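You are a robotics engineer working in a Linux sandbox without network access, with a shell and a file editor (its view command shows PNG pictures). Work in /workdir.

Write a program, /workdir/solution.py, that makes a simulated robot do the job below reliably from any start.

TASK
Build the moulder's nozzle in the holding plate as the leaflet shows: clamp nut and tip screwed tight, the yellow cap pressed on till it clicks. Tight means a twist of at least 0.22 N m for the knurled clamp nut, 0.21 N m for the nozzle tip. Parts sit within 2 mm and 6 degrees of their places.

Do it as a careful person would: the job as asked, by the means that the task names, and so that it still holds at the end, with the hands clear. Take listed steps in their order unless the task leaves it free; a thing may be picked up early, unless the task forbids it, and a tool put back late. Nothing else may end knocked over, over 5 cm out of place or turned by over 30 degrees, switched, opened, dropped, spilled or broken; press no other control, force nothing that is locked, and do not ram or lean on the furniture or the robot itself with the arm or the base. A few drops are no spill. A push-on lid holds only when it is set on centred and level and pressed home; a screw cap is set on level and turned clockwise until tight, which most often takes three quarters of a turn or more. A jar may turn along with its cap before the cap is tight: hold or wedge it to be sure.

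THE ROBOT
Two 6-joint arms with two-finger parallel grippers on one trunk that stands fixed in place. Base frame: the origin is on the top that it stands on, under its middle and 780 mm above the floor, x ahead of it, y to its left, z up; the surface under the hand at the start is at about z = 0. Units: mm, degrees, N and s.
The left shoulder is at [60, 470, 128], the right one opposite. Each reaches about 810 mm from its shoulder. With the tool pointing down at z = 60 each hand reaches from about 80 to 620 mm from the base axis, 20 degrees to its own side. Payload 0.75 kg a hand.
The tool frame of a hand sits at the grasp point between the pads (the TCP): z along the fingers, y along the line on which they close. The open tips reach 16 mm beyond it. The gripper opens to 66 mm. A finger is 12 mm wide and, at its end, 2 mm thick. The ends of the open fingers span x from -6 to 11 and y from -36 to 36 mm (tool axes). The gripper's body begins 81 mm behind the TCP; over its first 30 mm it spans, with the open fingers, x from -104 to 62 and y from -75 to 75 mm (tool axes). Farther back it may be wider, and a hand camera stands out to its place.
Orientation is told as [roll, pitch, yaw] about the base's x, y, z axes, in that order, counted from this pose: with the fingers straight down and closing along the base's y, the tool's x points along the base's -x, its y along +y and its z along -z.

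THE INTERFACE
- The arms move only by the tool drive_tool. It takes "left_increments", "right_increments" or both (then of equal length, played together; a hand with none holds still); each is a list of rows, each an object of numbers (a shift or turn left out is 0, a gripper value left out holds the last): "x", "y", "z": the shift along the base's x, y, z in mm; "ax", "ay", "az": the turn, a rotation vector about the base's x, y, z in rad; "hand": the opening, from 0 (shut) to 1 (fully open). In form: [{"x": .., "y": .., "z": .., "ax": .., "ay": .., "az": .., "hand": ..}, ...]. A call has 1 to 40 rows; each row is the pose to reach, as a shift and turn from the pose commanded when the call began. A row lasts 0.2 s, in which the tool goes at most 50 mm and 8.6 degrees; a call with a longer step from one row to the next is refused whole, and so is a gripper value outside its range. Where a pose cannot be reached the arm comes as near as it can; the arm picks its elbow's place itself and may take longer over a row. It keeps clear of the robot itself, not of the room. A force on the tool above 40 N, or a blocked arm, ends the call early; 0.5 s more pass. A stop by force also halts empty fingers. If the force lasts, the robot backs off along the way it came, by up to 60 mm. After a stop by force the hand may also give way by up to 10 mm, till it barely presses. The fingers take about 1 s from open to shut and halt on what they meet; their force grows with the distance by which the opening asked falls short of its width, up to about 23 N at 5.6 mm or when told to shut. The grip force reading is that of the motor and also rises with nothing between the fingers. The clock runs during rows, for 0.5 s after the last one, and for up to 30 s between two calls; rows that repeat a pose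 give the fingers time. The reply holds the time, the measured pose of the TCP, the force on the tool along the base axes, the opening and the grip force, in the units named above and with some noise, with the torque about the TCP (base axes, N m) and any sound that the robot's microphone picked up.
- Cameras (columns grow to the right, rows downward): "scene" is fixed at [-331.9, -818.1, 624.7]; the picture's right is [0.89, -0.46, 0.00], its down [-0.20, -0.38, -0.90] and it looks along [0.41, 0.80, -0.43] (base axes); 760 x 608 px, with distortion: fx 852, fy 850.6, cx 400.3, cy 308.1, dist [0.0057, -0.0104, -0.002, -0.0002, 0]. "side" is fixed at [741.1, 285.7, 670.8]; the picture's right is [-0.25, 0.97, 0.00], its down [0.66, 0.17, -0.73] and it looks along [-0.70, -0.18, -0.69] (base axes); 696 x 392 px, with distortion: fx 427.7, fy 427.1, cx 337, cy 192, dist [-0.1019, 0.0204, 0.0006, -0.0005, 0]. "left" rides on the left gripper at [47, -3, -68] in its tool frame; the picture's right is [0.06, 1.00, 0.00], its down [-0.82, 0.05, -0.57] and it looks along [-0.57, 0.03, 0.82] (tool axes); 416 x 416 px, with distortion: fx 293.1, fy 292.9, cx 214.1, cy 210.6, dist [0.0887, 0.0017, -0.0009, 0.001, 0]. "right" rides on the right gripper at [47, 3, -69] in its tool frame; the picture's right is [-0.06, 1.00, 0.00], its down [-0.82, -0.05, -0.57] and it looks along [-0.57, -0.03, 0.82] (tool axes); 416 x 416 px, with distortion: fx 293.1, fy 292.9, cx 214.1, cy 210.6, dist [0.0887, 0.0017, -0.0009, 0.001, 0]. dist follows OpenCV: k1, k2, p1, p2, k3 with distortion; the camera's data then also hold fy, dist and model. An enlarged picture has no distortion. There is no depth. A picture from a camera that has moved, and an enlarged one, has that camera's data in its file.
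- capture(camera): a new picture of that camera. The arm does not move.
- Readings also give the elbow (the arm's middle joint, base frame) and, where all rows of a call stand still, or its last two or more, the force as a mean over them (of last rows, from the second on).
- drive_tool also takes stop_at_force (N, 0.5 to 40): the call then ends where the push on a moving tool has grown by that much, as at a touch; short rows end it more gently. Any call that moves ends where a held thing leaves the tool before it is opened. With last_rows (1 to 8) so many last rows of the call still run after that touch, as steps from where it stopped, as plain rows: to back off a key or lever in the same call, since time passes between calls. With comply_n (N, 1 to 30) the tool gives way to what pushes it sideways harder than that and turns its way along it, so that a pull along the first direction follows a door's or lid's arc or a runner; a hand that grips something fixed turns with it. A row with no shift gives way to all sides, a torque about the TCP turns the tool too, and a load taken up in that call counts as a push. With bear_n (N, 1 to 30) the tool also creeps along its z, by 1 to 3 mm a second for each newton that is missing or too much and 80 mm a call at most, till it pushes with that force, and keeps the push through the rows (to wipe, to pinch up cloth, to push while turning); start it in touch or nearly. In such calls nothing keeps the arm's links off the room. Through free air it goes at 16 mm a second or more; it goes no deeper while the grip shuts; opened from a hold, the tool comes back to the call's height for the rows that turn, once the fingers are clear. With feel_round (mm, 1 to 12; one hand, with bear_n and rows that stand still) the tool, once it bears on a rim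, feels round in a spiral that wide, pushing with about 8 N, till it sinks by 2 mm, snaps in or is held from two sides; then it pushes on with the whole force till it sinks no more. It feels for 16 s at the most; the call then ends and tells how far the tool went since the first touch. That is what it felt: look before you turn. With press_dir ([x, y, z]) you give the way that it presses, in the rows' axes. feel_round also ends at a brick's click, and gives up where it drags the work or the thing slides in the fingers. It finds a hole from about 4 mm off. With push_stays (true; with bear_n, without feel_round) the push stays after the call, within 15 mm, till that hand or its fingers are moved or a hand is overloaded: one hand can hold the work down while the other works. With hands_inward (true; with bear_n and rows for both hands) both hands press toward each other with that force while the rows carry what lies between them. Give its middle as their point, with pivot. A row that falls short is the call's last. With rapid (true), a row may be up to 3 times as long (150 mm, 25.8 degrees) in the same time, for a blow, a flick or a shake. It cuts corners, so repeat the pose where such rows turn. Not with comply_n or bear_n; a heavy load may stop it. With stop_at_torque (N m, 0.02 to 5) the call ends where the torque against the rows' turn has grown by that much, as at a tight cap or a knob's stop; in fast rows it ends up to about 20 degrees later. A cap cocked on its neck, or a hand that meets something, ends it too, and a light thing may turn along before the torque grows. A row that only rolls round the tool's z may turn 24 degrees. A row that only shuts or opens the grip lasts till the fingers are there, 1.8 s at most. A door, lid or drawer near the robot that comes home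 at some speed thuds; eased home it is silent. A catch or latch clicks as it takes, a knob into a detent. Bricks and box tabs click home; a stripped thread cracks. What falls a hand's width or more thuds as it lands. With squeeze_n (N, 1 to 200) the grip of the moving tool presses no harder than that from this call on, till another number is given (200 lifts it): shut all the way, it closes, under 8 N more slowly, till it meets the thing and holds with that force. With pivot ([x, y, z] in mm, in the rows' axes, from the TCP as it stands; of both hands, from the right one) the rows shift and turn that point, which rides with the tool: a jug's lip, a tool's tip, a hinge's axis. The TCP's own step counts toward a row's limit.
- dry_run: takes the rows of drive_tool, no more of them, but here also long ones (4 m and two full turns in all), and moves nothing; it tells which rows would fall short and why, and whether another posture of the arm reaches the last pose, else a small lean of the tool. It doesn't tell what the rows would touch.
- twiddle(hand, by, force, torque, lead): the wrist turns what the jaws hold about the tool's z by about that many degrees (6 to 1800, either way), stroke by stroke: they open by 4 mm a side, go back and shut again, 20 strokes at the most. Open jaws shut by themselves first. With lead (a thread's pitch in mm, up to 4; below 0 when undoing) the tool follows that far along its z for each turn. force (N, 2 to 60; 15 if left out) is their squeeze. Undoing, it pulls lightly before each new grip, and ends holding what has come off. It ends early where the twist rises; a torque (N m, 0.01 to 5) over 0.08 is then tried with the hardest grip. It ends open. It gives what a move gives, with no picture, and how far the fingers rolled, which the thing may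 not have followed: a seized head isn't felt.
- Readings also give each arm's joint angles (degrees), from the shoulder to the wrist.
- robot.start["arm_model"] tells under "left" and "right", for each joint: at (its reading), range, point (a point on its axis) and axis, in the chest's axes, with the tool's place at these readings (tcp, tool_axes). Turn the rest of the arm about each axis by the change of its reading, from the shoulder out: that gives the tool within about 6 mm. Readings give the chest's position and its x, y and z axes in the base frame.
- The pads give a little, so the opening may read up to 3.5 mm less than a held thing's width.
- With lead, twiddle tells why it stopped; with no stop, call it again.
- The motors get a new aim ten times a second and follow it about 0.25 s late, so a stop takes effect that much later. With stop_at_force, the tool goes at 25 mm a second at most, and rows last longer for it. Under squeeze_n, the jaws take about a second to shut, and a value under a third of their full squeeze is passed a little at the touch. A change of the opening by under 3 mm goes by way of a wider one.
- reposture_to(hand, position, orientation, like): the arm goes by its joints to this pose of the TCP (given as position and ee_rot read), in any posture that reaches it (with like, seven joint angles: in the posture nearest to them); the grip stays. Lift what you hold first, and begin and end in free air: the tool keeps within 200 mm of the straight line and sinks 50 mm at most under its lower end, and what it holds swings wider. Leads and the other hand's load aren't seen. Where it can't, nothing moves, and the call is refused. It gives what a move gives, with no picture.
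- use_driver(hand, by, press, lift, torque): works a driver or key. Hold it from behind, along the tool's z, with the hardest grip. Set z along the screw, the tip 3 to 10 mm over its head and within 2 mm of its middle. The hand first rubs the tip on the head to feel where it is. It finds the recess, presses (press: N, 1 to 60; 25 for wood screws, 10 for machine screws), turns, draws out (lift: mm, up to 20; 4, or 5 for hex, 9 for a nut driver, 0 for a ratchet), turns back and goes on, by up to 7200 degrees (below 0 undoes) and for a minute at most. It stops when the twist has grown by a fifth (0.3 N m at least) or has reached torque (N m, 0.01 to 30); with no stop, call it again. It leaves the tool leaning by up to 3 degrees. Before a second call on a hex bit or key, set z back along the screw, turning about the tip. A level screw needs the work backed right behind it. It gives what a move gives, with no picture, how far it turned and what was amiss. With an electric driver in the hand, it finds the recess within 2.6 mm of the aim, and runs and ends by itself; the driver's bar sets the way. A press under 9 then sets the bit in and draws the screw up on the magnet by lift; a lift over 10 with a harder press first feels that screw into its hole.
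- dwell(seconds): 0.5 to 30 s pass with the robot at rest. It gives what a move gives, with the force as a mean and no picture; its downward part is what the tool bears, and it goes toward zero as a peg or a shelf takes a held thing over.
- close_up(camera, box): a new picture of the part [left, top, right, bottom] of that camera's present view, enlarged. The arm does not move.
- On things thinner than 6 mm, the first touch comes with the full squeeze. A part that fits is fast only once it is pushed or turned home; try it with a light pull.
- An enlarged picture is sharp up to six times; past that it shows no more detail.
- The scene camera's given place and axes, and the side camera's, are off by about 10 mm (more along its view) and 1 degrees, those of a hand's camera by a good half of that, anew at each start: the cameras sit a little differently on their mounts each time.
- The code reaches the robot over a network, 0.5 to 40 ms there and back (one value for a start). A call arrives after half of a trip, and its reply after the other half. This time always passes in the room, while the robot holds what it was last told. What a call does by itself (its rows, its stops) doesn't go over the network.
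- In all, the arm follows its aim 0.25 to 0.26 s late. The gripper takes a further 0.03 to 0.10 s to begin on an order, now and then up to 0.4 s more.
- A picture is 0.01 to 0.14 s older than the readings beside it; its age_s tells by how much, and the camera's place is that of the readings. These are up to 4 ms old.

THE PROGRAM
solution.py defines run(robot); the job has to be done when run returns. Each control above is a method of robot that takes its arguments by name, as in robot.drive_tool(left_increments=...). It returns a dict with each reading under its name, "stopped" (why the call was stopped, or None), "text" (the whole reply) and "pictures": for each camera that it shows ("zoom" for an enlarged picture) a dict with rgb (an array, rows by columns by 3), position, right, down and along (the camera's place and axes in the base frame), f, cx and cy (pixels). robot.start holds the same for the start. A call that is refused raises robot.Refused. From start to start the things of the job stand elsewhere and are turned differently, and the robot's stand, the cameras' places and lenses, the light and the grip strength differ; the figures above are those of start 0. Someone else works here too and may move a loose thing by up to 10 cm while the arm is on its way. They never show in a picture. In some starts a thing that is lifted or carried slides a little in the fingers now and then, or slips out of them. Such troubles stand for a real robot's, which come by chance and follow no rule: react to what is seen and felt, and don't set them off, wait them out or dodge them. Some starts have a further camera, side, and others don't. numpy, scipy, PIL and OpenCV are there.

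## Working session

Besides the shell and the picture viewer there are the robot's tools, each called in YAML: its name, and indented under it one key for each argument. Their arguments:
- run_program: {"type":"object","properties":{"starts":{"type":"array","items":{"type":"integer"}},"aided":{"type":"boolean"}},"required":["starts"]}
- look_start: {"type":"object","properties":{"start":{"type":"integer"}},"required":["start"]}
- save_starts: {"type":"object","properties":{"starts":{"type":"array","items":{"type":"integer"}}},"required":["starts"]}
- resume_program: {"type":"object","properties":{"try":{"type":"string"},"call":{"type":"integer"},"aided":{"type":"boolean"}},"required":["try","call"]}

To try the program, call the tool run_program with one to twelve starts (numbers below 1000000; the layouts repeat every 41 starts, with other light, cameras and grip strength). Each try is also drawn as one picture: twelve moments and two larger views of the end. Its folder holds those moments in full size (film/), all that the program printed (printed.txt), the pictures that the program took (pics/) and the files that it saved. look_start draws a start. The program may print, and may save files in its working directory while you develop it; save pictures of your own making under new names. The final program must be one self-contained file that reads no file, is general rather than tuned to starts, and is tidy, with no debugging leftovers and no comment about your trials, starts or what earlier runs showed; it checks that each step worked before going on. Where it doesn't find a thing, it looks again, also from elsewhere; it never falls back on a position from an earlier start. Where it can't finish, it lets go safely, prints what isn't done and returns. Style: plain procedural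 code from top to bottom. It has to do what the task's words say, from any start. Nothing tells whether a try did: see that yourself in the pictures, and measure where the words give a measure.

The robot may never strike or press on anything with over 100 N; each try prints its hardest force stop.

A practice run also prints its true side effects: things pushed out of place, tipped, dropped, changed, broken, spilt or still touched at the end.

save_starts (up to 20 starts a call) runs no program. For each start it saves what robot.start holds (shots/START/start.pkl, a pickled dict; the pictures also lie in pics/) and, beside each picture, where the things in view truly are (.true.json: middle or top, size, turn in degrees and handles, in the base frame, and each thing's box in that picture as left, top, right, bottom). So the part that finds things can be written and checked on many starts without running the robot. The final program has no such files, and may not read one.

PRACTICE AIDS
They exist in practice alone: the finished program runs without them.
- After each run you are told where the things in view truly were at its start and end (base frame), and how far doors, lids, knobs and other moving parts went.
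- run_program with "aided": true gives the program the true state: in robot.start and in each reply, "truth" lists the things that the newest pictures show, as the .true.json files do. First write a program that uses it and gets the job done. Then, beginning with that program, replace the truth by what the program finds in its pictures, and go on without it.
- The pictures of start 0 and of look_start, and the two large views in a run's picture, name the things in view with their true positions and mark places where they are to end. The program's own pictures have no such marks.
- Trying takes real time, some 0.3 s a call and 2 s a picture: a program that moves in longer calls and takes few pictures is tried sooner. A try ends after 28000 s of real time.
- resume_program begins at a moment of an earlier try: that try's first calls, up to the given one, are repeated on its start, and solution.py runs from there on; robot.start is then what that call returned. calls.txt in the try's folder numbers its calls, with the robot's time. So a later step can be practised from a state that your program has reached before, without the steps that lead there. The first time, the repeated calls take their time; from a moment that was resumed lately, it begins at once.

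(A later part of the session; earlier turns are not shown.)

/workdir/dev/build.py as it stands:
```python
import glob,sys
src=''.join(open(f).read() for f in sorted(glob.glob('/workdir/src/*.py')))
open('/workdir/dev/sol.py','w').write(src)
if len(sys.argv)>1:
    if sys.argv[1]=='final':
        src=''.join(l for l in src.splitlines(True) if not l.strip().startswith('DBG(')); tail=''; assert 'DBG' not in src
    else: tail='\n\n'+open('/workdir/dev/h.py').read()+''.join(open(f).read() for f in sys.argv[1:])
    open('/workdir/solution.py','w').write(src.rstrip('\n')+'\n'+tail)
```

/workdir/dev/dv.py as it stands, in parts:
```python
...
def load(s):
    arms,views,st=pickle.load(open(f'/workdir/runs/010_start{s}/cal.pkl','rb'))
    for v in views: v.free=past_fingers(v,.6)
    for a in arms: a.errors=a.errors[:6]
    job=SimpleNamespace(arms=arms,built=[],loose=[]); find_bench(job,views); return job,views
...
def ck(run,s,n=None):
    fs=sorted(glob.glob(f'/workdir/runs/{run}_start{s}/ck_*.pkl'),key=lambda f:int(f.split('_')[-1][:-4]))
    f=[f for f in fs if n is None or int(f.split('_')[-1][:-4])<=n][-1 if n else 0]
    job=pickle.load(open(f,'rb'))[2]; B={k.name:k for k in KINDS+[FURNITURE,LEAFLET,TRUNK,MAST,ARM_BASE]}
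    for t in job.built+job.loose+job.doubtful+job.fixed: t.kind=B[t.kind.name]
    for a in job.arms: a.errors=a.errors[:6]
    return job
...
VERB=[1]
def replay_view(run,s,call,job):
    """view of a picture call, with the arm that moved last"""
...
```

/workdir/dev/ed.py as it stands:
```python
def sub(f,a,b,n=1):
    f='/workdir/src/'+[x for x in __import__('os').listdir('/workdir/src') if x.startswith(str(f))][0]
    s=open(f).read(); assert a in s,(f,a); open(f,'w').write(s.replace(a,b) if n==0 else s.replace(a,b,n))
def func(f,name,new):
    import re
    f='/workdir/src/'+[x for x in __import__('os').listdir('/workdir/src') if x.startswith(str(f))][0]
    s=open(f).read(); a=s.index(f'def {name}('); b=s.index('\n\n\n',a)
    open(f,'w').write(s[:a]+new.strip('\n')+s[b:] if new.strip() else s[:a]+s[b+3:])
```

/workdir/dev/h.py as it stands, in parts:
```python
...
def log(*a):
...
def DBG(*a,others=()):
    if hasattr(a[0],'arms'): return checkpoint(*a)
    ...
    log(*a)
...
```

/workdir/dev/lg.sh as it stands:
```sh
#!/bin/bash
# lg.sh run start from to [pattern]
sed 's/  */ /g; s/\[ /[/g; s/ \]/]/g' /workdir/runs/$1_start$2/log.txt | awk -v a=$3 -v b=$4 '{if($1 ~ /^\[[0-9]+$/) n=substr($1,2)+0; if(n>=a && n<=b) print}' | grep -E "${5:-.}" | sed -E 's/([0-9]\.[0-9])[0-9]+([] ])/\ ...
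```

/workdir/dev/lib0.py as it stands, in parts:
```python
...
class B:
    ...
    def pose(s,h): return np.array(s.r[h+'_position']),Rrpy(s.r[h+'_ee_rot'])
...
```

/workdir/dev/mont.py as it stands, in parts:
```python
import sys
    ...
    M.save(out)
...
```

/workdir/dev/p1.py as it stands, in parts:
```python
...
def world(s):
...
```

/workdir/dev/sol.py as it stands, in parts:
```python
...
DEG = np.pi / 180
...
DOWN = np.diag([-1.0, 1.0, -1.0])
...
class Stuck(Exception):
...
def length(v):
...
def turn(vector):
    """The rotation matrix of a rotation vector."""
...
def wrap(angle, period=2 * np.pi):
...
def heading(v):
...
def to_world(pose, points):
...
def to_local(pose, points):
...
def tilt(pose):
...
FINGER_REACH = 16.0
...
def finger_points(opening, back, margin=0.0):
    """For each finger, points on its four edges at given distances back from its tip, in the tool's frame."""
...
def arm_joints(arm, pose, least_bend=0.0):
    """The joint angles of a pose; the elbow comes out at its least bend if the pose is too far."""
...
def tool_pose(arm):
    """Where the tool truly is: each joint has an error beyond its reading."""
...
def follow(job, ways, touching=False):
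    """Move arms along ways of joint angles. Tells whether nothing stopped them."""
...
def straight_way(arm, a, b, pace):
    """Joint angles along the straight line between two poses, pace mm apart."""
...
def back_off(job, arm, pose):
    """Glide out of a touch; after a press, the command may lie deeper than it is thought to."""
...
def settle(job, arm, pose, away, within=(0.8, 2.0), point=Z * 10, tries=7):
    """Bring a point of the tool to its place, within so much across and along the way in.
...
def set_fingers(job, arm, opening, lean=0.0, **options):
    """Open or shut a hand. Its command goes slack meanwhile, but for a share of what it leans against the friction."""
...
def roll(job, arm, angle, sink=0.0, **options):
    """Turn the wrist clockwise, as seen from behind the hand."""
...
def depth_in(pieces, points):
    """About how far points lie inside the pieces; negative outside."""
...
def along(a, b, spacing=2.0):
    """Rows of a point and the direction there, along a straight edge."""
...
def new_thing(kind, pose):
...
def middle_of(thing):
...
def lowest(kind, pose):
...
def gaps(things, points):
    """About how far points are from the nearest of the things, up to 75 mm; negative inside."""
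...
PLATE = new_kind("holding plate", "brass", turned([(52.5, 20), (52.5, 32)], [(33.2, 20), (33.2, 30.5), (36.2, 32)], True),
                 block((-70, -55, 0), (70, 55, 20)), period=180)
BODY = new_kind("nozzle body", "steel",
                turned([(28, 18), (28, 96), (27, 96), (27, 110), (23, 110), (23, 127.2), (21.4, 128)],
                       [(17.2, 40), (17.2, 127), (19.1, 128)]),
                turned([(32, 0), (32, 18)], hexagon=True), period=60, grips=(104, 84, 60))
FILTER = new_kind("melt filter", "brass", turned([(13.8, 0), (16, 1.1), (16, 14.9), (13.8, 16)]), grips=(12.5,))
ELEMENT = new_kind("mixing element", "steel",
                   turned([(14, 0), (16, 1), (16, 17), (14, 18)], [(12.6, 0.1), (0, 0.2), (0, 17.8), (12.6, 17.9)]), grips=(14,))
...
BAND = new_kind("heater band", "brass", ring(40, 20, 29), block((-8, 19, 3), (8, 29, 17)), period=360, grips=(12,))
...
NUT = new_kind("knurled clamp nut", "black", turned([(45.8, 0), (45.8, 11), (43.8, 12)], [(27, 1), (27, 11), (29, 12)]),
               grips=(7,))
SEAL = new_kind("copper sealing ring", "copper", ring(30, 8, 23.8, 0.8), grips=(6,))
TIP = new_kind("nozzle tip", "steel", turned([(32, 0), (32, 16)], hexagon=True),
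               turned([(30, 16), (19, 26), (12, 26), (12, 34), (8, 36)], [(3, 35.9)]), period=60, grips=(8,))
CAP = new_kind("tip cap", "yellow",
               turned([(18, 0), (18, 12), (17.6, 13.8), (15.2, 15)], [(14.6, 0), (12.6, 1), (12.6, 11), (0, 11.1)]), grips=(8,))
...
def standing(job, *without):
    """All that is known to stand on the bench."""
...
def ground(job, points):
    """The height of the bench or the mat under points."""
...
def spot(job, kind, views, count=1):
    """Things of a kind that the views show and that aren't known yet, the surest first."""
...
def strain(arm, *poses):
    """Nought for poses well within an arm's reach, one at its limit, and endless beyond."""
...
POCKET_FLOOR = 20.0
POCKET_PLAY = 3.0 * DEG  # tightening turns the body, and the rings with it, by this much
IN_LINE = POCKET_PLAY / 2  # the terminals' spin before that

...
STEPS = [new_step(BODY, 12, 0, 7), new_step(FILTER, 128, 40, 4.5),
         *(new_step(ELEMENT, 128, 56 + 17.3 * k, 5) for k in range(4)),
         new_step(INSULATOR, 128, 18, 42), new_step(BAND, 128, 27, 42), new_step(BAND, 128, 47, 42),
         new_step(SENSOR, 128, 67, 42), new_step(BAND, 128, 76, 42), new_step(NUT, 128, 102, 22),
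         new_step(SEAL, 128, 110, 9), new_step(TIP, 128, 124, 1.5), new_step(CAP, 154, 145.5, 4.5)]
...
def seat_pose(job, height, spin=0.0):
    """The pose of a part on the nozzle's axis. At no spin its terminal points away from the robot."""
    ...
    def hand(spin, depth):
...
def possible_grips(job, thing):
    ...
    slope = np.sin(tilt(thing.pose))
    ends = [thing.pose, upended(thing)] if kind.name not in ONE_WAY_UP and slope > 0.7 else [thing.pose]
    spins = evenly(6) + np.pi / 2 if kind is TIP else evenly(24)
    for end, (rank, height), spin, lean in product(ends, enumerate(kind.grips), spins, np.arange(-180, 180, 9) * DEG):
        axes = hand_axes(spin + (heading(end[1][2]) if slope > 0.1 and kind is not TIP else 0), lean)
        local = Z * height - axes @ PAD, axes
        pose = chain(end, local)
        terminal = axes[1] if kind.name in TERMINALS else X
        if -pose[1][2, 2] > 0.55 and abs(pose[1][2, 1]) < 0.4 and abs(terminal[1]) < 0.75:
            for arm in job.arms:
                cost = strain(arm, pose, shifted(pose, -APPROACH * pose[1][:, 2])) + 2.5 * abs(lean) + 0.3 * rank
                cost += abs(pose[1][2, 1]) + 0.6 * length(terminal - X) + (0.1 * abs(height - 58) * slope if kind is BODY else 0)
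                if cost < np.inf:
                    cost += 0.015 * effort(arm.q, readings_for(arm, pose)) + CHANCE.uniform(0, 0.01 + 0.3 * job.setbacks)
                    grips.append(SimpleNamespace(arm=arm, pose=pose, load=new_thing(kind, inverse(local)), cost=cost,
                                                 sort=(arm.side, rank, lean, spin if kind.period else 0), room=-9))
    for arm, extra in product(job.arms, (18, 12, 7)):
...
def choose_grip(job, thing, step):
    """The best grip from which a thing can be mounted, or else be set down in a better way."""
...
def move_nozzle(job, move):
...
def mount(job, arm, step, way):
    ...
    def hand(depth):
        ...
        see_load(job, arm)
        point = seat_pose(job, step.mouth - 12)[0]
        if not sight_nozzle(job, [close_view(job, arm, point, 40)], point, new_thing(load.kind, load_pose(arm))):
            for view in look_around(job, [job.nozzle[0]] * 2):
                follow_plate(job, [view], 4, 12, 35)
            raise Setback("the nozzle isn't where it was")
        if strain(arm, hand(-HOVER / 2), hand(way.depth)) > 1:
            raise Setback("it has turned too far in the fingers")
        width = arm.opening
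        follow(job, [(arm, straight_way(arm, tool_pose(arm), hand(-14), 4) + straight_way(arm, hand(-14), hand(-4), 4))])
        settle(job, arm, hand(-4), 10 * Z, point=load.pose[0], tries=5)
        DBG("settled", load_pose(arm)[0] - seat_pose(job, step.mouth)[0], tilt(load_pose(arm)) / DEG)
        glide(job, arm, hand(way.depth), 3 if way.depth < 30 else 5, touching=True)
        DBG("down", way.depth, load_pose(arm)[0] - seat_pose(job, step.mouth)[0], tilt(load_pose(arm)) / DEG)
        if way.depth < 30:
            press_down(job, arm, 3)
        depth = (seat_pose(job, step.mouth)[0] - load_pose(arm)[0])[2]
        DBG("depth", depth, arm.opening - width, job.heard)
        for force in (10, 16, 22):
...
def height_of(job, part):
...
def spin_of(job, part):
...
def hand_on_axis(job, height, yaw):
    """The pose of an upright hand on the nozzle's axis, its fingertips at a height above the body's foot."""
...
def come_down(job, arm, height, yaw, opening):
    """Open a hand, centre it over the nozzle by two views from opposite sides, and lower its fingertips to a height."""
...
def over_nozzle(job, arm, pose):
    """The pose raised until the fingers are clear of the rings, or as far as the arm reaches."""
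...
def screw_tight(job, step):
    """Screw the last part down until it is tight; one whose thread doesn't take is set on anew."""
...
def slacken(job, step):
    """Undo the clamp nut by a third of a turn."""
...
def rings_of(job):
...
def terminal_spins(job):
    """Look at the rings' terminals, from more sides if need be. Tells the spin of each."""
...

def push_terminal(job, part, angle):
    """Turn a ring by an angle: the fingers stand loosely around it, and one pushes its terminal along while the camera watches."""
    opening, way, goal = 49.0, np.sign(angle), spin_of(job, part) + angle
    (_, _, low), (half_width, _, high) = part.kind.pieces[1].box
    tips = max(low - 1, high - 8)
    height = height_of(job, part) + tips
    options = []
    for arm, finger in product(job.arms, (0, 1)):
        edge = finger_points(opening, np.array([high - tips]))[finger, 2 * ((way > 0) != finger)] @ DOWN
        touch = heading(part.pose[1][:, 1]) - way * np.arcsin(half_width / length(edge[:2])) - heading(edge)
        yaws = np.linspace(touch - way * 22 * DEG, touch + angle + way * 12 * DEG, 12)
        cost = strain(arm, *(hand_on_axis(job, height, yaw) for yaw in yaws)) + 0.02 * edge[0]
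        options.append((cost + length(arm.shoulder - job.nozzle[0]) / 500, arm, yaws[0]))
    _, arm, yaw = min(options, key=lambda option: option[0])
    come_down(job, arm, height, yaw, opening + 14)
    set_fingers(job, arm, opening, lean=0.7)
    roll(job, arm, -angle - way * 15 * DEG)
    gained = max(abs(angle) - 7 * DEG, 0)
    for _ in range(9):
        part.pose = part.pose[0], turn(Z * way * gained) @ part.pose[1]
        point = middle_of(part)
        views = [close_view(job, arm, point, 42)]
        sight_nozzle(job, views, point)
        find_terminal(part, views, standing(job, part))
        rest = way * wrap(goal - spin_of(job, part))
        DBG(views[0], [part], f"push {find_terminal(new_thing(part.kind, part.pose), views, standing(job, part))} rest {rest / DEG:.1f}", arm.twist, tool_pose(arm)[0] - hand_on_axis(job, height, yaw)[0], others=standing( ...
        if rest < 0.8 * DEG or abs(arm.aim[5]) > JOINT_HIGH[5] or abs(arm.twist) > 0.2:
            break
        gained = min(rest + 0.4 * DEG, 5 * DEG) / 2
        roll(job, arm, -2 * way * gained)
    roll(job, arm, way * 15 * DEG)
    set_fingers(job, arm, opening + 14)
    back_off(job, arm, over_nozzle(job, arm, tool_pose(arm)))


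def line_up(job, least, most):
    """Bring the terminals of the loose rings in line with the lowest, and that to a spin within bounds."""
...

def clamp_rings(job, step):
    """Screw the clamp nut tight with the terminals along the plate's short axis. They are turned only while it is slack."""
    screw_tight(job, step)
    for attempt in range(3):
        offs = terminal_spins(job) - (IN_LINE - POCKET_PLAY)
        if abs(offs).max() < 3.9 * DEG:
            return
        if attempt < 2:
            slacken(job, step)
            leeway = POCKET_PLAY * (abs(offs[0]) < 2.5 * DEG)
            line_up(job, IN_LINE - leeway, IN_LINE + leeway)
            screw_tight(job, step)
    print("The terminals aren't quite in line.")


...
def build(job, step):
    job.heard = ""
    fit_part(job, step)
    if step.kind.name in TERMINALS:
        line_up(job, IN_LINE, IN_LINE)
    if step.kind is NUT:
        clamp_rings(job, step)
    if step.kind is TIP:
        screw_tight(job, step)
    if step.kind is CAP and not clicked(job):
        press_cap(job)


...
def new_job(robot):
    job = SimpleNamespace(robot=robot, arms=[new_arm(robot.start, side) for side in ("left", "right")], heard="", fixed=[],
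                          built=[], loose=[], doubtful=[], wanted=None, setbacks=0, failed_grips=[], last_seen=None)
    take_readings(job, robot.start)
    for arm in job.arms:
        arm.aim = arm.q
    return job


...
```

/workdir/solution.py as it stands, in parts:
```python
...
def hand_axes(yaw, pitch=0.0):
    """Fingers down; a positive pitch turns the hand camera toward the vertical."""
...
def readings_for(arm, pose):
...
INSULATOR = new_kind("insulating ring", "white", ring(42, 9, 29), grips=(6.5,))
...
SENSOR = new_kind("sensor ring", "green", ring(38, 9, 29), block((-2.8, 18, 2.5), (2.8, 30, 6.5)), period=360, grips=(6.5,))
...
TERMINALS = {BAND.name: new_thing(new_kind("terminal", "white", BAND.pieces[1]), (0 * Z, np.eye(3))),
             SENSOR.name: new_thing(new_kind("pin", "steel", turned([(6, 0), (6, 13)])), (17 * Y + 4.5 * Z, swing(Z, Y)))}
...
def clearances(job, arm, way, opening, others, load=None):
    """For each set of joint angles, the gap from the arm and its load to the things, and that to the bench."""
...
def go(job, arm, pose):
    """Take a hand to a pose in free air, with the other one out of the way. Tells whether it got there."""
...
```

```bash
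cd /workdir; dev/lg.sh 028 100 320 460 "push|spins|came" 110 | head -50; for s in 52 64 79; do echo == $s; dev/lg.sh 028 $s 0 1000 "push" 110; done
```

```text
[320 598s] spins [-1.24 0.4 0.2 0.6] 0
[331 623s] came down [0.63 -1.61 2.0]
[334 625s] push True rest 3.7 -0.12 [1.89 -0.0 2.2]
[336 627s] push True rest 5.7 -0.08 [2.54 -0.2 2.5]
[338 628s] push True rest 3.7 -0.14 [2.81 -0.2 2.3]
[340 629s] push True rest 5.1 -0.11 [3.25 -0.0 2.6]
[342 631s] push True rest 1.1 -0.09 [3.28 0.3 3.6]
[344 632s] push True rest -0.1 -0.05 [3.37 0.4 3.5]
[349 642s] spins [6.13 6.9 6.7 5.6] 0
[360 661s] came down [0.73 -0.19 2.2]
[363 663s] push False rest 4.6 0.19 [-1.56 0.1 0.9]
[365 664s] push False rest 2.1 0.2 [-1.22 0.06 0.4]
[367 666s] push False rest 0.9 0.16 [-0.67 -0.1 1.7]
[369 667s] push False rest 0.2 0.17 [-0.91 0.0 1.2]
[374 680s] spins [2.73 -8.1 -8.3 -11.4] 0
[382 698s] came down [-0.24 0.18 0.1]
[385 701s] push True rest 9.5 0.04 [-0.5 0.98 0.5]
[387 702s] push True rest 6.5 -0.01 [-1.25 0.6 0.8]
[389 703s] push True rest 7.0 -0.02 [-2.41 -0.0 0.4]
[391 705s] push True rest -2.0 0.03 [-2.2 -0.82 -0.7]
[396 715s] spins [1.23 3. 3.2 8.6] 0
[404 727s] came down [0.53 -0.83 0.5]
[407 730s] push False rest 7.0 -0.01 [-0.25 0.1 0.9]
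[409 731s] push False rest 4.5 0.01 [-0.3 0.43 0.8]
[411 732s] push False rest 2.0 0.0 [-0.1 0.17 -0.26]
[413 734s] push False rest 0.8 0.07 [-0. 0.91 0.0]
[415 735s] push False rest 0.2 0.02 [0.01 0.7 -0.1]
[420 746s] spins [3.23 5.5 5.7 -4.79] 0
[427 758s] came down [0.33 0.2 -1.]
[430 760s] push False rest 4.0 0.0 [-0.27 0.13 -3.5]
[432 762s] push False rest 1.8 0.04 [0.11 1.0 -2.8]
[434 763s] push False rest 0.7 0.03 [-0.06 1.6 -2.5]
[439 776s] spins [2.23 0.7 0.7 -8.29] 0
[446 791s] came down [0.61 -0.75 -0.6]
[449 794s] push True rest 13.0 0.03 [-0.57 -0.6 -0.5]
[451 795s] push True rest 7.5 0.03 [-0.93 -0.7 -0.7]
[453 797s] push True rest 4.5 -0.04 [-1.11 -0.9 0.5]
[455 798s] push True rest -1.5 -0.02 [-0.43 -0.9 -0.0]
== 52
[356 700s] push True rest 2.4 -0.03 [-0.58 -0.2 -4.5]
[358 702s] push True rest 2.0 0.04 [-0.64 -0.2 -4.4]
[360 703s] push True rest 1.8 0.02 [-0.67 -0.3 -4.4]
[362 704s] push True rest 1.2 0.06 [-0.46 -0.2 -3.9]
[364 706s] push True rest -0.1 0.05 [-0.17 -0.0 -3.7]
== 64
[345 678s] push False rest 2.3 0.04 [-0.86 1.0 0.1]
[347 680s] push False rest 1.0 -0.02 [-0.83 1.6 0.1]
[349 681s] push False rest 0.3 0.0 [-0.91 1.15 -0.1]
[365 708s] push False rest 3.3 0.0 [0.49 1.8 -0.55]
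[367 710s] push False rest 1.4 0.0 [0.38 1.8 -0.94]
[369 711s] push True rest 0.0 0.01 [0.7 1.95 -1.2]
== 79
[273 512s] push True rest 0.5 -0.09 [0.84 1.3 2.7]
[291 548s] push True rest 3.0 -0.09 [1. 0.53 2.8]
[293 549s] push True rest 3.8 -0.03 [1.02 1.1 4.3]
[295 550s] push True rest 6.7 -0.03 [1.3 1.19 4.4]
[297 552s] push True rest -0.8 -0.09 [1.49 0.7 4.1]
```

```bash
cd /workdir/dev; R=../runs; python3 mont.py a.png 4 0.8 $R/028_start100/fits/0407_*.jpg $R/028_start100/fits/0415_*.jpg $R/028_start100/fits/0344_*.jpg $R/028_start64/fits/0347_*.jpg $R/028_start71/fits/0520_*.jpg $R/028_start71/fits/0573_*.jpg; ls $R/028_start100/fits/0407_*
```

```text
../runs/028_start100/fits/0407_125.jpg
../runs/028_start100/fits/0407_126.jpg
```

View /workdir/dev/a.png

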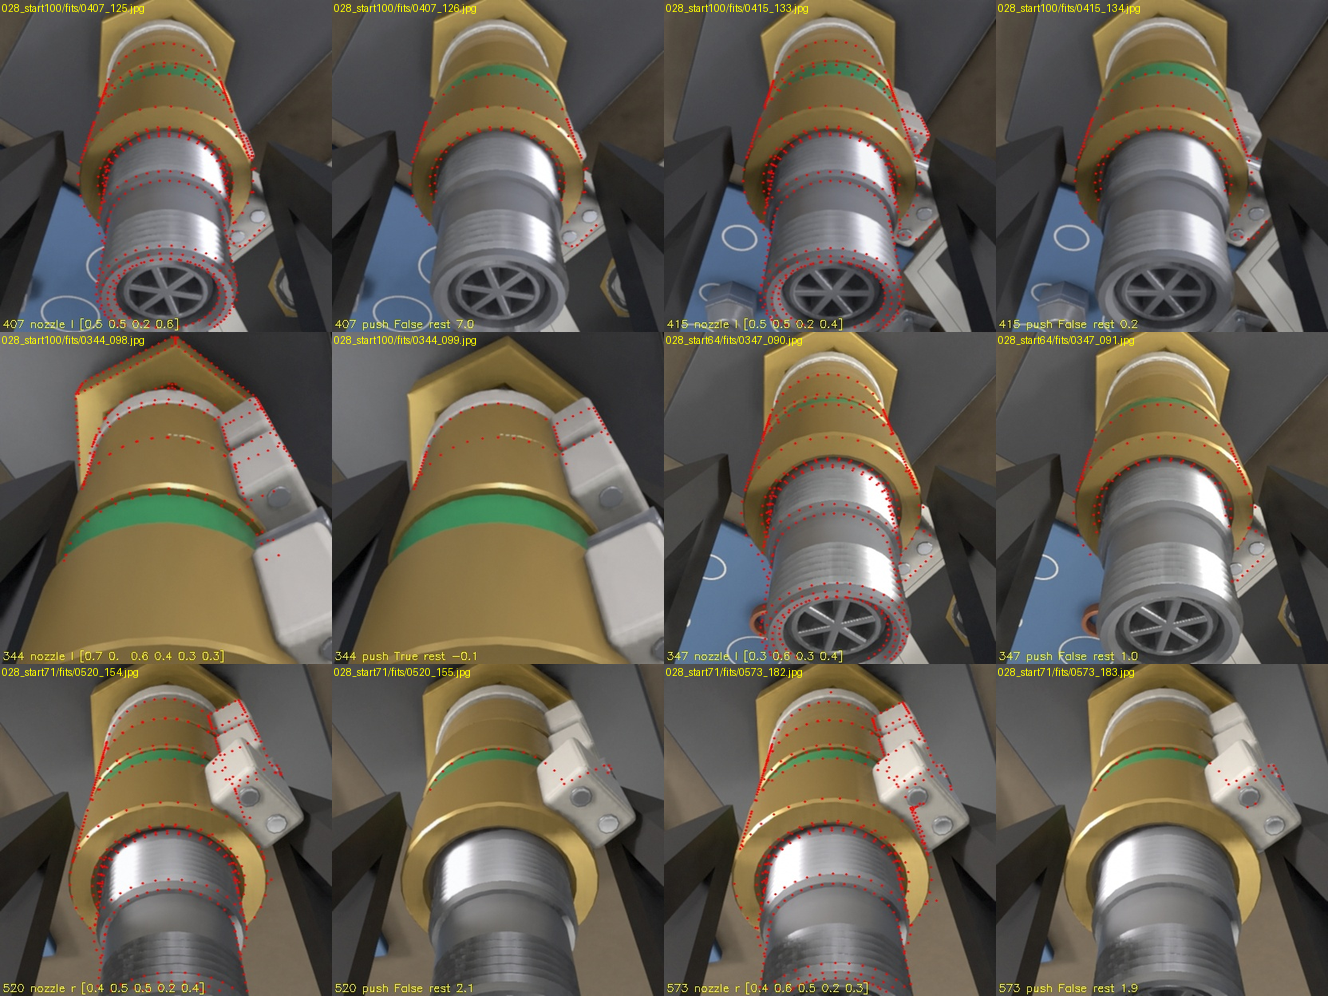

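```bash
cd /workdir/dev; cat dv.py | sed -n 1,80p; cat t_all.py | head -60; sed -n '/^def edge_shares/,/^def fit/p' ../src/25_fitting.py
```

```text
import sys,pickle,time; sys.path.insert(0,'/workdir/dev')
from sol import *
import sol, truth
from mont import mont
from PIL import Image
np.set_printoptions(precision=2,suppress=True,linewidth=170)
BYNAME={k.name:k for k in KINDS}
def draw(view,things,text='',others=(),gain=1.0,sc=1):
    im=np.clip(255*(view.rgb/255.)**(1/gain),0,255).astype(np.uint8)
    im=cv2.resize(im,None,fx=sc,fy=sc,interpolation=cv2.INTER_CUBIC)
    for kind,pose in things:
        p,_=seen_edges(view,kind,pose,others)
        for u in (project(view,to_world(pose,p))+.5)*sc-.5: cv2.circle(im,tuple(int(x) for x in (u*16).round()),14,(255,0,0),-1,cv2.LINE_AA,4)
    cv2.putText(im,text,(3,13),0,.45,(255,255,0),1)
    return Image.fromarray(im)
def true_pose(t):
    k=BYNAME[t['name']]; R=turn(Z*t['yaw']*DEG); c=np.array(t['centre'],float)
    return c-R@np.array([0,{'heater band':4,'sensor ring':5}.get(k.name,0),k.height/2]),R

def load(s):
    arms,views,st=pickle.load(open(f'/workdir/runs/010_start{s}/cal.pkl','rb'))
    for v in views: v.free=past_fingers(v,.6)
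    for a in arms: a.errors=a.errors[:6]
    job=SimpleNamespace(arms=arms,built=[],loose=[]); find_bench(job,views); return job,views
ST=(0,2,3,4,6,14,15,16,18,19,30,36)
def nearest_true(s,th):
    T=[t for t in truth.things(s%41) if t['name'] in BYNAME]
    t=min(T,key=lambda t:length(np.array(t['centre'])-middle_of(th))); return t,length(np.array(t['centre'])-middle_of(th))

def crop(v,th,text,others=(),size=230):
    im=np.array(draw(v,[(th.kind,th.pose)],'',others,1.4,4)); c=(project(v,middle_of(th))+.5)*4; h=max(90,4*1.25*th.kind.size*v.f/length(v.pose[0]-middle_of(th)))
    im=cv2.resize(cv2.getRectSubPix(im,(int(2*h),)*2,tuple(c)),(size,size),interpolation=cv2.INTER_AREA); cv2.putText(im,text,(3,13),0,.42,(255,255,0),1); return Image.fromarray(im)

import glob,json,re,ast
def ck(run,s,n=None):
    fs=sorted(glob.glob(f'/workdir/runs/{run}_start{s}/ck_*.pkl'),key=lambda f:int(f.split('_')[-1][:-4]))
    f=[f for f in fs if n is None or int(f.split('_')[-1][:-4])<=n][-1 if n else 0]
    job=pickle.load(open(f,'rb'))[2]; B={k.name:k for k in KINDS+[FURNITURE,LEAFLET,TRUNK,MAST,ARM_BASE]}
    for t in job.built+job.loose+job.doubtful+job.fixed: t.kind=B[t.kind.name]
    for a in job.arms: a.errors=a.errors[:6]
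    return job
def pic(run,s,call):
    d=f'/workdir/runs/{run}_start{s}/'
    ns=[int(l.split()[0]) for l in open(d+'calls.txt') if l.split()[-1] in('capture','close_up')]
    fs=[f for f in sorted(glob.glob(d+'pics/*.png'),key=lambda f:int(f.split('/')[-1].split('_')[0])) if not f.split('/')[-1].startswith('000')]
    f=fs[ns.index(call)-len(ns)]; p=json.load(open(f[:-3]+'json')); p['rgb']=np.array(Image.open(f).convert('RGB')); return p
sol.DBG=lambda *a,**k: print(*[x for x in a if not hasattr(x,'rgb') and not isinstance(x,list)]) if VERB[0] else None
VERB=[1]
def replay_view(run,s,call,job):
    """view of a picture call, with the arm that moved last"""
    last=None
    for l in open(f'/workdir/runs/{run}_start{s}/replies.txt'):
        if int(l.split()[0])>call: break
        if '_increments' in l: last=l
    arm=job.arms['right_inc' in last]; v=ast.literal_eval(re.search(r'\(\[.*?\)',last)[0])
    arm.q=arm_joints(arm,(np.array(v[0]),Rotation.from_euler('xyz',v[1],degrees=True).as_matrix()@DOWN)); arm.opening=v[4]
    return new_view(arm,pic(run,s,call))
def entries(run,s,pat):
    cur=None
    for l in open(f'/workdir/runs/{run}_start{s}/log.txt'):
        if 'CHECKPOINT' in l: cur=l.split('CHECKPOINT')[1].strip()
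        if l[0]=='[' and re.search(pat,l): yield int(l[1:].split()[0]),cur,l
run_final=run
def run(robot):
    try:
        if robot.start['t']==0: return run_final(begin(robot))
        job=restore(robot); relink(job)
        for st in STEPS[max(len(job.built)-1,0):UNTIL]:
            checkpoint(job,st.kind.name); build(job,st)
        withdraw(job)
    except Exception as e:
        log(traceback.format_exc()); print('FAILED',repr(e))
    finally: log('END cpu',time.process_time())
def edge_shares(kind, places, turns, views, others, tolerance):
    """For poses close to the first, the share of a drawing that lies on edges of the right direction in the views."""
    total, count = np.zeros(len(places)), 0
    for view in views:
        points, directions = seen_edges(view, kind, (places[0], turns[0]), others)
        if len(points):
            points = points @ turns.transpose(0, 2, 1) + places[:, None]
            pixel = length(points[0].mean(0) - view.pose[0]) / view.f
            worth = 1 / (1 + (np.arange(256, dtype=np.float32) / 4 / max(tolerance / pixel, 1.0)) ** 2)
            at = np.clip(project(view, points) + 0.5, 0, len(view.rgb) - 1).astype(np.int32)
            total += worth[edge_distances(view)[directions, at[..., 1], at[..., 0]]].sum(1)
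            count += len(directions)
    return total / max(count, 30)


def fit(kind, pose, views, spread, axes=np.eye(3), others=(), tolerance=0.15, crowd=300, rounds=14):
```

```bash
cd /workdir/dev; python3 build.py; cat > g1.py <<'E'
from dv import *
import os
VERB[0]=0
def nums(s): return np.array([float(x) for x in re.findall(r'-?\d+\.?\d*(?:e-?\d+)?',s)])
def contact(job,arm,part,way,off):
    # spin at which the terminal just clears the fingers
    pts=to_world(tool_pose(arm),finger_points(arm.opening,np.arange(0,30,1.)).reshape(-1,3))
    f=finger_points(arm.opening,np.arange(0,30,1.)).reshape(2,4,-1,3)
    pts=np.concatenate([(f[:,a]*(1-s)+f[:,b]*s).reshape(-1,3) for a,b in ((0,1),(2,3),(0,2)) for s in np.linspace(0,1,9)])
    pts=to_world(tool_pose(arm),pts)
    s0=spin_of(job,part); sp=s0+way*np.arange(40,-40,-.25)*DEG
    for s in sp:
        if depth_in(part.kind.pieces[1:],to_local(seat_pose(job,height_of(job,part),s),pts)).max()>0: return s/DEG
    return np.nan
for r,s in [('028',100),('028',71),('028',52),('028',64),('028',79),('025',34),('025',9),('025',53),('025',49)]:
    L=[l for l in open(f'/workdir/runs/{r}_start{s}/log.txt') if re.search('push|spins',l)]
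    last=None; pushes=[]
    for l in L:
        n=int(l[1:].split()[0])
        if 'spins' in l:
            v=nums(l.split('spins')[1])
            if v[-1]: continue
            if pushes:
                job=ck(r,s,n+1)
                while len(rings_of(job))<len(last):
                    st=STEPS[len(job.built)-1]; job.built.append(new_thing(st.kind,seat_pose(job,st.seat)))
                for p,a in zip(rings_of(job),v): p.pose=seat_pose(job,height_of(job,p),a*DEG)
                c,pl=pushes[-1]; view=replay_view(r,s,c,job); arm=view.arm
                off=nums(pl.split('[')[-1]); h=tool_pose(arm)[0][2]-off[2]-16-20
                i=np.argmin([abs(height_of(job,p)+(9 if p.kind is BAND else 1.5)-h) for p in rings_of(job)]); part=rings_of(job)[i]
                H=height_of(job,part)+(9 if part.kind is BAND else 1.5)
                move_nozzle(job,(tool_pose(arm)[0]-off-seat_pose(job,H+16)[0],np.eye(3)))
                way=np.sign(1.5-last[i])
                print(r,s,c,'ring',i,'way',way,'before',last[i],'after',v[i],'contact',round(contact(job,arm,part,way,off),1),'ahead',round(way*(v[i]-contact(job,arm,part,way,off)),1),pl.split()[3],off)
            last=v[:-1]; pushes=[]
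        else: pushes.append((n,l))
E
python3 g1.py
```

```text
028 100 344 ring 0 way 1.0 before -1.24 after 6.13 contact 10.1 ahead -4.0 True [3.37 0.48 3.56]
028 100 369 ring 0 way -1.0 before 6.13 after 2.73 contact 1.0 ahead -1.7 False [-0.91  0.05  1.28]
028 100 391 ring 1 way 1.0 before -8.1 after 3.0 contact 7.5 ahead -4.5 True [-2.2  -0.82 -0.71]
028 100 415 ring 3 way -1.0 before 8.6 after -4.79 contact -3.3 ahead 1.5 False [ 0.01  0.7  -0.12]
028 100 434 ring 1 way -1.0 before 5.5 after 0.7 contact 5.5 ahead 4.8 False [-0.06  1.62 -2.59]
028 100 455 ring 3 way 1.0 before -8.29 after 0.95 contact 7.2 ahead -6.3 True [-0.43 -0.9  -0.06]
028 71 351 ring 1 way 1.0 before -1.28 after 3.8 contact 7.0 ahead -3.2 True [-0.8   0.21 -0.29]
028 71 402 ring 1 way -1.0 before 3.8 after -1.48 contact -1.5 ahead 0.0 True [ 1.1  -0.61 -0.3 ]
028 71 426 ring 1 way 1.0 before -1.48 after 3.18 contact 5.7 ahead -2.5 True [ 1.07 -0.44 -5.03]
028 71 472 ring 0 way 1.0 before -1.12 after 4.21 contact 6.5 ahead -2.2 True [0.98 0.41 3.87]
028 71 498 ring 0 way -1.0 before 4.21 after -0.4 contact -1.6 ahead -1.2 True [ 2.2  -2.04  0.43]
028 71 524 ring 2 way 1.0 before -2.02 after 5.78 contact 9.3 ahead -3.5 False [ 0.74 -0.36 -0.3 ]
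028 71 552 ring 2 way -1.0 before 5.78 after -5.23 contact -4.2 ahead 1.0 False [ 2.05  1.32 -1.04]
028 71 579 ring 2 way 1.0 before -5.23 after 7.86 contact 9.9 ahead -2.0 False [-0.95 -0.16  0.87]
028 71 601 ring 2 way -1.0 before 7.86 after 3.86 contact 11.9 ahead 8.0 True [ 3.37 -1.8   3.41]
028 71 716 ring 2 way -1.0 before 9.86 after -1.26 contact -1.3 ahead -0.0 False [-0.15  0.88 -2.29]
028 71 739 ring 2 way 1.0 before -1.26 after 2.94 contact 5.2 ahead -2.3 False [ 1.25 -0.51 -0.75]
028 71 764 ring 3 way -1.0 before 16.4 after -0.7 contact -3.2 ahead -2.5 True [-1.2  -1.12  0.7 ]
028 71 789 ring 3 way 1.0 before -0.7 after 2.21 contact 7.0 ahead -4.8 True [-0.01 -0.81 -0.77]
028 52 364 ring 1 way -1.0 before 4.37 after 1.9 contact -1.9 ahead -3.8 True [-0.17 -0.08 -3.76]
028 64 349 ring 3 way -1.0 before 3.82 after 4.78 contact 7.8 ahead 3.0 False [-0.91  1.15 -0.17]
028 64 369 ring 3 way -1.0 before 4.78 after 2.52 contact 7.5 ahead 5.0 True [ 0.7   1.95 -1.21]
028 79 273 ring 0 way 1.0 before -1.05 after -3.05 contact -4.8 ahead 1.7 True [0.84 1.37 2.72]
028 79 297 ring 0 way 1.0 before -3.05 after 0.79 contact 5.0 ahead -4.3 True [1.49 0.78 4.1 ]
025 34 446 ring 3 way -1.0 before 44.09 after 4.0 contact 4.0 ahead 0.0 True [0.86 0.42 3.13]
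025 9 422 ring 2 way -1.0 before 18.43 after 5.25 contact 5.0 ahead -0.2 True [ 0.52 -1.06  0.96]
025 9 445 ring 3 way 1.0 before -7.82 after 5.25 contact 8.8 ahead -3.5 True [0.55 0.61 0.09]
025 53 277 ring 0 way 1.0 before -1.15 after -1.15 contact -7.9 ahead 6.8 True [ 0.97 -0.    2.  ]
025 53 299 ring 0 way 1.0 before -1.15 after 0.62 contact -1.9 ahead 2.5 True [-0.84  1.46  1.48]
025 49 407 ring 2 way 1.0 before -5.98 after 5.0 contact 5.5 ahead -0.5 True [-0.1   1.2  -2.58]
025 49 433 ring 3 way -1.0 before 68.13 after 3.71 contact 0.7 ahead -3.0 False [ 0.1   1.13 -1.37]
025 49 455 ring 0 way 1.0 before 0.59 after 8.09 contact 9.6 ahead -1.5 True [1.1  1.15 5.8 ]
025 49 483 ring 0 way -1.0 before 8.09 after 0.72 contact 1.5 ahead 0.8 True [1.33 0.69 7.18]
025 49 509 ring 0 way 1.0 before 0.72 after 7.73 contact 11.0 ahead -3.2 True [0.02 1.67 5.61]
025 49 537 ring 0 way -1.0 before 7.73 after -1.49 contact 0.0 ahead 1.5 True [1.92 0.44 6.88]
025 49 607 ring 1 way -1.0 before 2.54 after 9.19 contact -30.8 ahead -40.0 True [0.05 1.07 3.42]
025 49 629 ring 1 way -1.0 before 9.19 after 5.19 contact 3.7 ahead -1.5 True [-0.43  0.23  0.1 ]
025 49 653 ring 2 way -1.0 before 3.0 after 15.55 contact -24.2 ahead -39.8 False [ 0.57  1.74 -2.07]
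025 49 681 ring 2 way -1.0 before 15.55 after 1.21 contact 0.7 ahead -0.5 True [-0.62  0.6  -0.06]
025 49 704 ring 2 way 1.0 before 1.21 after 12.48 contact 14.2 ahead -1.8 True [ 0.89  1.93 -2.57]
025 49 732 ring 2 way -1.0 before 12.48 after -2.29 contact 3.7 ahead 6.0 True [-1.64  1.85 -0.16]
```

```bash
cd /workdir/dev; python3 - <<'E'
s=open('g1.py').read()
s=s.replace("'push|spins'","'push|spins|came'")
s=s.replace("        else: pushes.append((n,l))","        elif 'came' in l: came=(n,l)\n        else: pushes.append((n,l)); came0=came")
a=s.index("                print(r,s,c"); b=s.index("            last=v[:-1]")
s=s[:a]+'''                c1=contact(job,arm,part,way,off); yaw=heading(tool_pose(arm)[1][:,0]); near=np.cos(yaw-heading(part.pose[1][:,1]))>0
                qq=arm.q
                for l2 in open(f'/workdir/runs/{r}_start{s}/replies.txt'):
                    if int(l2.split()[0])==came0[0]: w=ast.literal_eval(re.search(r'\\(\\[.*?\\)',l2)[0])
                arm.q=arm_joints(arm,(np.array(w[0]),Rotation.from_euler('xyz',w[1],degrees=True).as_matrix()@DOWN))
                move_nozzle(job,(tool_pose(arm)[0]-nums(came0[1].split('[')[-1])-seat_pose(job,H+16)[0],np.eye(3))); arm.q=qq
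                c2=contact(job,arm,part,way,off)
                if way*(v[i]-last[i])>2: out.append((near,i,arm.side[0],way,round(way*(v[i]-c1),1),round(way*(v[i]-c2),1),pl.split()[3],round(way*(v[i]-1.5)+float(pl.split()[5]),1),r,s,c))
'''+s[b:]
s=s.replace("VERB[0]=0","VERB[0]=0; out=[]")
s+='''
for o in sorted(out): print(*o)
for nr in (0,1):
    A=np.array([o[4:6] for o in out if o[0]==nr and abs(o[4])<7]); print(nr,A.mean(0),A.std(0))
'''
open('g1.py','w').write(s)
E
python3 g1.py
```

```text
False 0 l -1.0 -1.7 -3.2 False -1.0 028 100 369
False 1 l -1.0 4.8 4.0 False 1.5 028 100 434
False 3 l -1.0 -3.0 -4.5 False -2.0 025 49 433
False 3 l -1.0 1.5 -0.8 False 6.5 028 100 415
False 3 l -1.0 5.0 3.0 True -1.0 028 64 369
True 0 l -1.0 -1.2 -3.5 True 0.5 028 71 498
True 0 l 1.0 -4.3 -2.5 True -1.5 028 79 297
True 0 l 1.0 -4.0 -2.8 True 4.5 028 100 344
True 0 l 1.0 -3.2 -2.5 True 5.5 025 49 509
True 0 l 1.0 -1.5 -2.0 True 3.5 025 49 455
True 0 r -1.0 0.8 -3.0 True -0.5 025 49 483
True 0 r -1.0 1.5 -0.7 True 0.5 025 49 537
True 0 r 1.0 -2.2 -1.0 True 2.0 028 71 472
True 1 l -1.0 0.0 -0.7 True 2.5 028 71 402
True 1 l 1.0 -4.5 -5.3 True -0.5 028 100 391
True 1 r -1.0 -3.8 -3.5 True -0.5 028 52 364
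True 1 r -1.0 -1.5 -3.0 True -3.0 025 49 629
True 1 r 1.0 -3.2 -2.7 True 2.0 028 71 351
True 1 r 1.0 -2.5 -1.2 True 0.5 028 71 426
True 2 l -1.0 -0.0 -0.3 False 3.4 028 71 716
True 2 l -1.0 1.0 -0.7 False 0.5 028 71 552
True 2 l -1.0 8.0 6.2 True -6.0 028 71 601
True 2 l 1.0 -1.8 -1.0 True -4.0 025 49 704
True 2 l 1.0 -0.5 -0.2 True 4.0 025 49 407
True 2 r -1.0 -0.5 -1.0 True -23.0 025 49 681
True 2 r -1.0 -0.2 -1.5 True -25.2 025 9 422
True 2 r -1.0 6.0 5.5 True -4.0 025 49 732
True 2 r 1.0 -3.5 -2.0 False 4.5 028 71 524
True 2 r 1.0 -2.3 -0.8 False 2.1 028 71 739
True 2 r 1.0 -2.0 -1.7 False 7.0 028 71 579
True 3 l 1.0 -6.3 -7.8 True -2.0 028 100 455
True 3 l 1.0 -3.5 -3.8 True 2.2 025 9 445
True 3 r -1.0 -2.5 -3.2 True -0.6 028 71 764
True 3 r -1.0 0.0 -1.2 True -2.0 025 34 446
True 3 r 1.0 -4.8 -3.8 True 1.1 028 71 789
0 [ 1.32 -0.3 ] [3.27 3.34]
1 [-1.74 -2.  ] [2.39 2.15]
```

```bash
cd /workdir/dev; cp -r ../src src_028; python3 - <<'E'
from ed import *
func('80','push_terminal','''def push_terminal(job, part, angle):
    """Turn a ring by an angle: the fingers stand loosely around it, and one of them pushes its terminal along."""
    def lag(hand, finger):
        """By how much a hand has yet to turn until a finger touches the terminal where it stood."""
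        back = np.array([part.pose[0][2] + high + FINGER_REACH - hand[0][2]])
        edge = to_local(part.pose, to_world(hand, finger_points(opening, back, -0.6)[finger, 2 * ((way > 0) != finger)]))
        return wrap(np.pi / 2 - heading(edge) - way * np.arcsin(half_width / length(edge[:2])))

    opening, way = 49.0, np.sign(angle)
    (_, _, low), (half_width, _, high) = part.kind.pieces[1].box
    height = height_of(job, part) + max(low - 1, high - 8)
    options = []
    for arm, finger in product(job.arms, (0, 1)):
        yaws = lag(hand_on_axis(job, height, 0), finger) + np.linspace(-way * 22 * DEG, angle + way * 12 * DEG, 12)
        cost = strain(arm, *(hand_on_axis(job, height, yaw) for yaw in yaws)) + 0.3 * ((way > 0) == finger)
        options.append((cost + length(arm.shoulder - job.nozzle[0]) / 500, arm, finger, yaws[0]))
    _, arm, finger, yaw = min(options, key=lambda option: option[0])
    come_down(job, arm, height, yaw, opening + 14)
    set_fingers(job, arm, opening, lean=0.7)
    for short in np.array([7, 2.5, 0, 0]) * DEG:
        rest = way * (angle + lag(tool_pose(arm), finger)) - short
        DBG("push rest", rest / DEG, finger, way, arm.twist, tool_pose(arm)[0] - hand_on_axis(job, height, yaw)[0])
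        if rest > 0.5 * DEG and abs(arm.twist) < 0.25:
            roll(job, arm, -way * rest)
    roll(job, arm, way * 15 * DEG)
    set_fingers(job, arm, opening + 14)
    back_off(job, arm, over_nozzle(job, arm, tool_pose(arm)))
''')
func('80','line_up','''def line_up(job, unmoved):
    """Turn the loose rings until their terminals are in line. So many of the lowest have turned only with the body."""
    for attempt in range(9):
        before = np.array([spin_of(job, part) for part in rings_of(job)])
        spins = terminal_spins(job)
        if unmoved:
            job.body_spin = np.clip(job.body_spin + np.median((spins - before)[:unmoved]), -POCKET_PLAY, POCKET_PLAY)
        misses = job.body_spin + IN_LINE - spins
        astray = np.flatnonzero(abs(misses) > (2.8 + 0.1 * attempt) * DEG)
        DBG("body spin", job.body_spin / DEG)
        if not len(astray):
            return
        miss, unmoved = misses[astray[0]], max(astray[0], 1)
        dragged = (np.sign(miss) * POCKET_PLAY - job.body_spin) / 2
        push_terminal(job, rings_of(job)[astray[0]], np.clip(miss + dragged, -120 * DEG, 120 * DEG))
''')
func('80','clamp_rings','''def clamp_rings(job, step):
    """Screw the clamp nut tight with the terminals along the plate's short axis. They are turned only while it is slack."""
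    for attempt in range(4):
        if attempt:
            slacken(job, step)
            line_up(job, 2)
        screw_tight(job, step)
        job.body_spin = -POCKET_PLAY
        if abs(terminal_spins(job) - job.body_spin / 3).max() < 4.1 * DEG:
            return
    print("The terminals aren't quite in line.")
''')
sub('80','line_up(job, IN_LINE, IN_LINE)','line_up(job, len(rings_of(job)) - 1)')
sub('80','failed_grips=[], last_seen=None)','failed_grips=[], last_seen=None, body_spin=0.0)')
sub('60','''POCKET_PLAY = 3.0 * DEG  # tightening turns the body, and the rings with it, by this much
IN_LINE = POCKET_PLAY / 2  # the terminals' spin before that''','''POCKET_PLAY = 3.0 * DEG  # the body turns this far either way in its pocket, and the rings with it
IN_LINE = 2.2 * DEG  # the terminals' spin on the body, which tightening turns back''')
sub('60','abs(pose[1][2, 1]) < 0.4 and','abs(pose[1][2, 1]) < (0.55 if kind is TIP else 0.4) and')
sub('70','''        width = arm.opening
        follow(job, [(arm, straight_way(arm, tool_pose(arm), hand(-14), 4) + straight_way(arm, hand(-14), hand(-4), 4))])
        settle(job, arm, hand(-4), 10 * Z''','''        width, poised = arm.opening, hand(-6.5 if load.kind is BODY else -4)
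        follow(job, [(arm, straight_way(arm, tool_pose(arm), hand(-14), 4) + straight_way(arm, hand(-14), poised, 4))])
        settle(job, arm, poised, 10 * Z''')
E
python3 build.py
cat > p2.py <<'E'
from p1 import *
import p1; p1.SG=1
VERB[0]=0
rng=np.random.default_rng(int(sys.argv[1]))
def rest(kind,spot,tl,yaw,spin):
    A=turn(Z*yaw)@turn(Y*tl*DEG)@turn(Z*spin*DEG); p=spot-A@kind.middle
    return p+Z*(spot[2]-lowest(kind,(p,A))),A
CASES=[(TIP,119.5,0),(TIP,90,0),(TIP,180,0),(CAP,180,0),(CAP,90,0),(FILTER,90,0),(ELEMENT,90,0),(BAND,90,60),(NUT,90,0),(SEAL,90,0),(BODY,91,0),(BAND,180,0)]
for kind,tl,spin in [CASES[int(i)] for i in sys.argv[2:]]:
  o=[]; t0=time.time()
  for s in (3,11,24,8,27,5):
    world(s)
    for st in STEPS:
        c=[t for t in job.loose if t.kind is st.kind]
        if c: job.loose=[t for t in job.loose if t is not c[0]]
        if st.kind is kind: break
        job.built.append(new_thing(st.kind,seat_pose(job,st.seat)))
    while 1:
        u=rng.uniform(); spot=(u*job.nozzle[0]+(1-u)*(c[0].pose[0] if c else job.nozzle[0]))+rng.normal(0,35,3); spot[2]=ground(job,spot)
        if depth_in(PLATE.pieces,to_local(job.built[0].pose,spot*[1,1,0]+10*Z))>8: spot[2]=20
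        th=new_thing(kind,rest(kind,spot,tl,rng.uniform(0,7),spin))
        if gaps(standing(job)+[job.mats],to_world(th.pose,kind.edges[:,:3])).min()>-.2: break
    w=''
    for k in range(5):
        job.wanted=th; job.loose.append(th); g=choose_grip(job,th,st); job.loose.pop()
        if not g: w+=f'NONE{middle_of(th).round()}'; break
        w+=f'{g.arm.side[0]}{180-tilt(g.load.pose)/DEG:.0f}'
        if hasattr(g.way,'spin'): break
        p=g.way.pose; t=tilt(p)/DEG; w+=f'>{t:.0f},'; m=to_world(p,kind.middle); m[2]=ground(job,m)
        th=new_thing(kind,rest(kind,m,0 if t<45 else 90,heading(p[1][:,2]),0))
    o.append(w)
  print(kind.name,tl,*o,f'{time.time()-t0:.0f}s',flush=True)
E
(timeout 500 python3 p2.py 1 0 1 2 3 4 > /tmp/a.txt 2>&1 &) ; timeout 500 python3 p2.py 1 5 6 7 8 9 10; sleep 5; cat /tmp/a.txt
```

```text
melt filter 90 l72>18,l0 r36>0,l9 l36>0,l0 l81>90,l45>0,l9 l36>0,r9 l63>9,l9 24s
mixing element 90 l36 r63 r36 r54 r54 l72 4s
heater band 90 l54>0,l0 l63 l63 l36 l45 l54 5s
knurled clamp nut 90 l36 l54 l36 l36 l54 l36 4s
copper sealing ring 90 r36 r36 r36 r36 l36 r36 3s
nozzle body 91 r45 r45 r45 r36 r45 l54 5s
nozzle tip 119.5 r117>90,r72 r99 r72 l90 r108>102,l72 r81 4s
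nozzle tip 90 r81 r72 r72 r90 r72 l72 1s
nozzle tip 180 r126>90,r72 r126>102,l72 r126>90,r72 r126>102,l72 r126>90,r72 l126>102,r72 10s
tip cap 180 r135>90,r45 r135>102,r72 l135>102,l63 r126>102,l63 r153>102,r72 r162>102,l54 22s
tip cap 90 r36 r72 r63 r45 r36 l81 2s
```

```bash
cd /workdir/dev; cat t_u.py; cat build.py; cat > t_inj.py <<'E'
import os as _os
_start = int(_os.getcwd().split('start')[-1])
_rng = np.random.default_rng(_start)
UNTIL = 99
if _start in (42, 44, 65, 66, 68, 76):
    STEPS_ALL = list(STEPS)
    _keep = (BODY, INSULATOR, BAND, SENSOR, NUT)
    _mount = mount
    def mount(job, arm, step, way):
        if step.kind.name in TERMINALS and _rng.uniform() < 0.6:
            way.spin += _rng.choice([-1, 1]) * _rng.uniform(5, 10) * DEG
            log('INJECT spin', way.spin / DEG)
        return _mount(job, arm, step, way)
else:
    _keep = (BODY, TIP, CAP)
    _pick, _done = pick_up, set()
    def pick_up(job, thing, grip):
        _pick(job, thing, grip)
        arm = grip.arm
        if thing.kind is not BODY and thing.kind.name not in _done:
            _done.add(thing.kind.name)
            here = tool_pose(arm)
            for _ in range(200):
                u = _rng.uniform(0, 0.7)
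                p = (here[0] * (1 - u) + u * job.nozzle[0]) * [1, 1, 0] + Z * _rng.uniform(70, 150), hand_axes(_rng.uniform(0, 7), _rng.choice([-1, 1]) * _rng.uniform(50, 75) * DEG)
                if strain(arm, p) < 0.5 and min(clearances(job, arm, [readings_for(arm, p)], 66, standing(job), arm.holds)) > 20:
                    go(job, arm, p)
                    break
            log('INJECT drop', tool_pose(arm)[0])
            set_fingers(job, arm, 50)
            set_fingers(job, arm, 0)
_build = build
def build(job, step):
    if any(step.kind is kind for kind in _keep):
        _build(job, step)
E
cd ..; python3 dev/build.py dev/t_all.py dev/t_inj.py; python3 dev/names.py solution.py | grep -v unused
```

```text
UNTIL=15
import glob,sys
src=''.join(open(f).read() for f in sorted(glob.glob('/workdir/src/*.py')))
open('/workdir/dev/sol.py','w').write(src)
if len(sys.argv)>1:
    if sys.argv[1]=='final':
        src=''.join(l for l in src.splitlines(True) if not l.strip().startswith('DBG(')); tail=''; assert 'DBG' not in src
    else: tail='\n\n'+open('/workdir/dev/h.py').read()+''.join(open(f).read() for f in sys.argv[1:])
    open('/workdir/solution.py','w').write(src.rstrip('\n')+'\n'+tail)
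```

```bash
cd /workdir; sed -i 's/(42, 44, 65, 66, 68, 76)/(42, 44, 65, 51, 68, 61)/' dev/t_inj.py; python3 dev/build.py dev/t_all.py dev/t_inj.py
```

```text
(no output)
```

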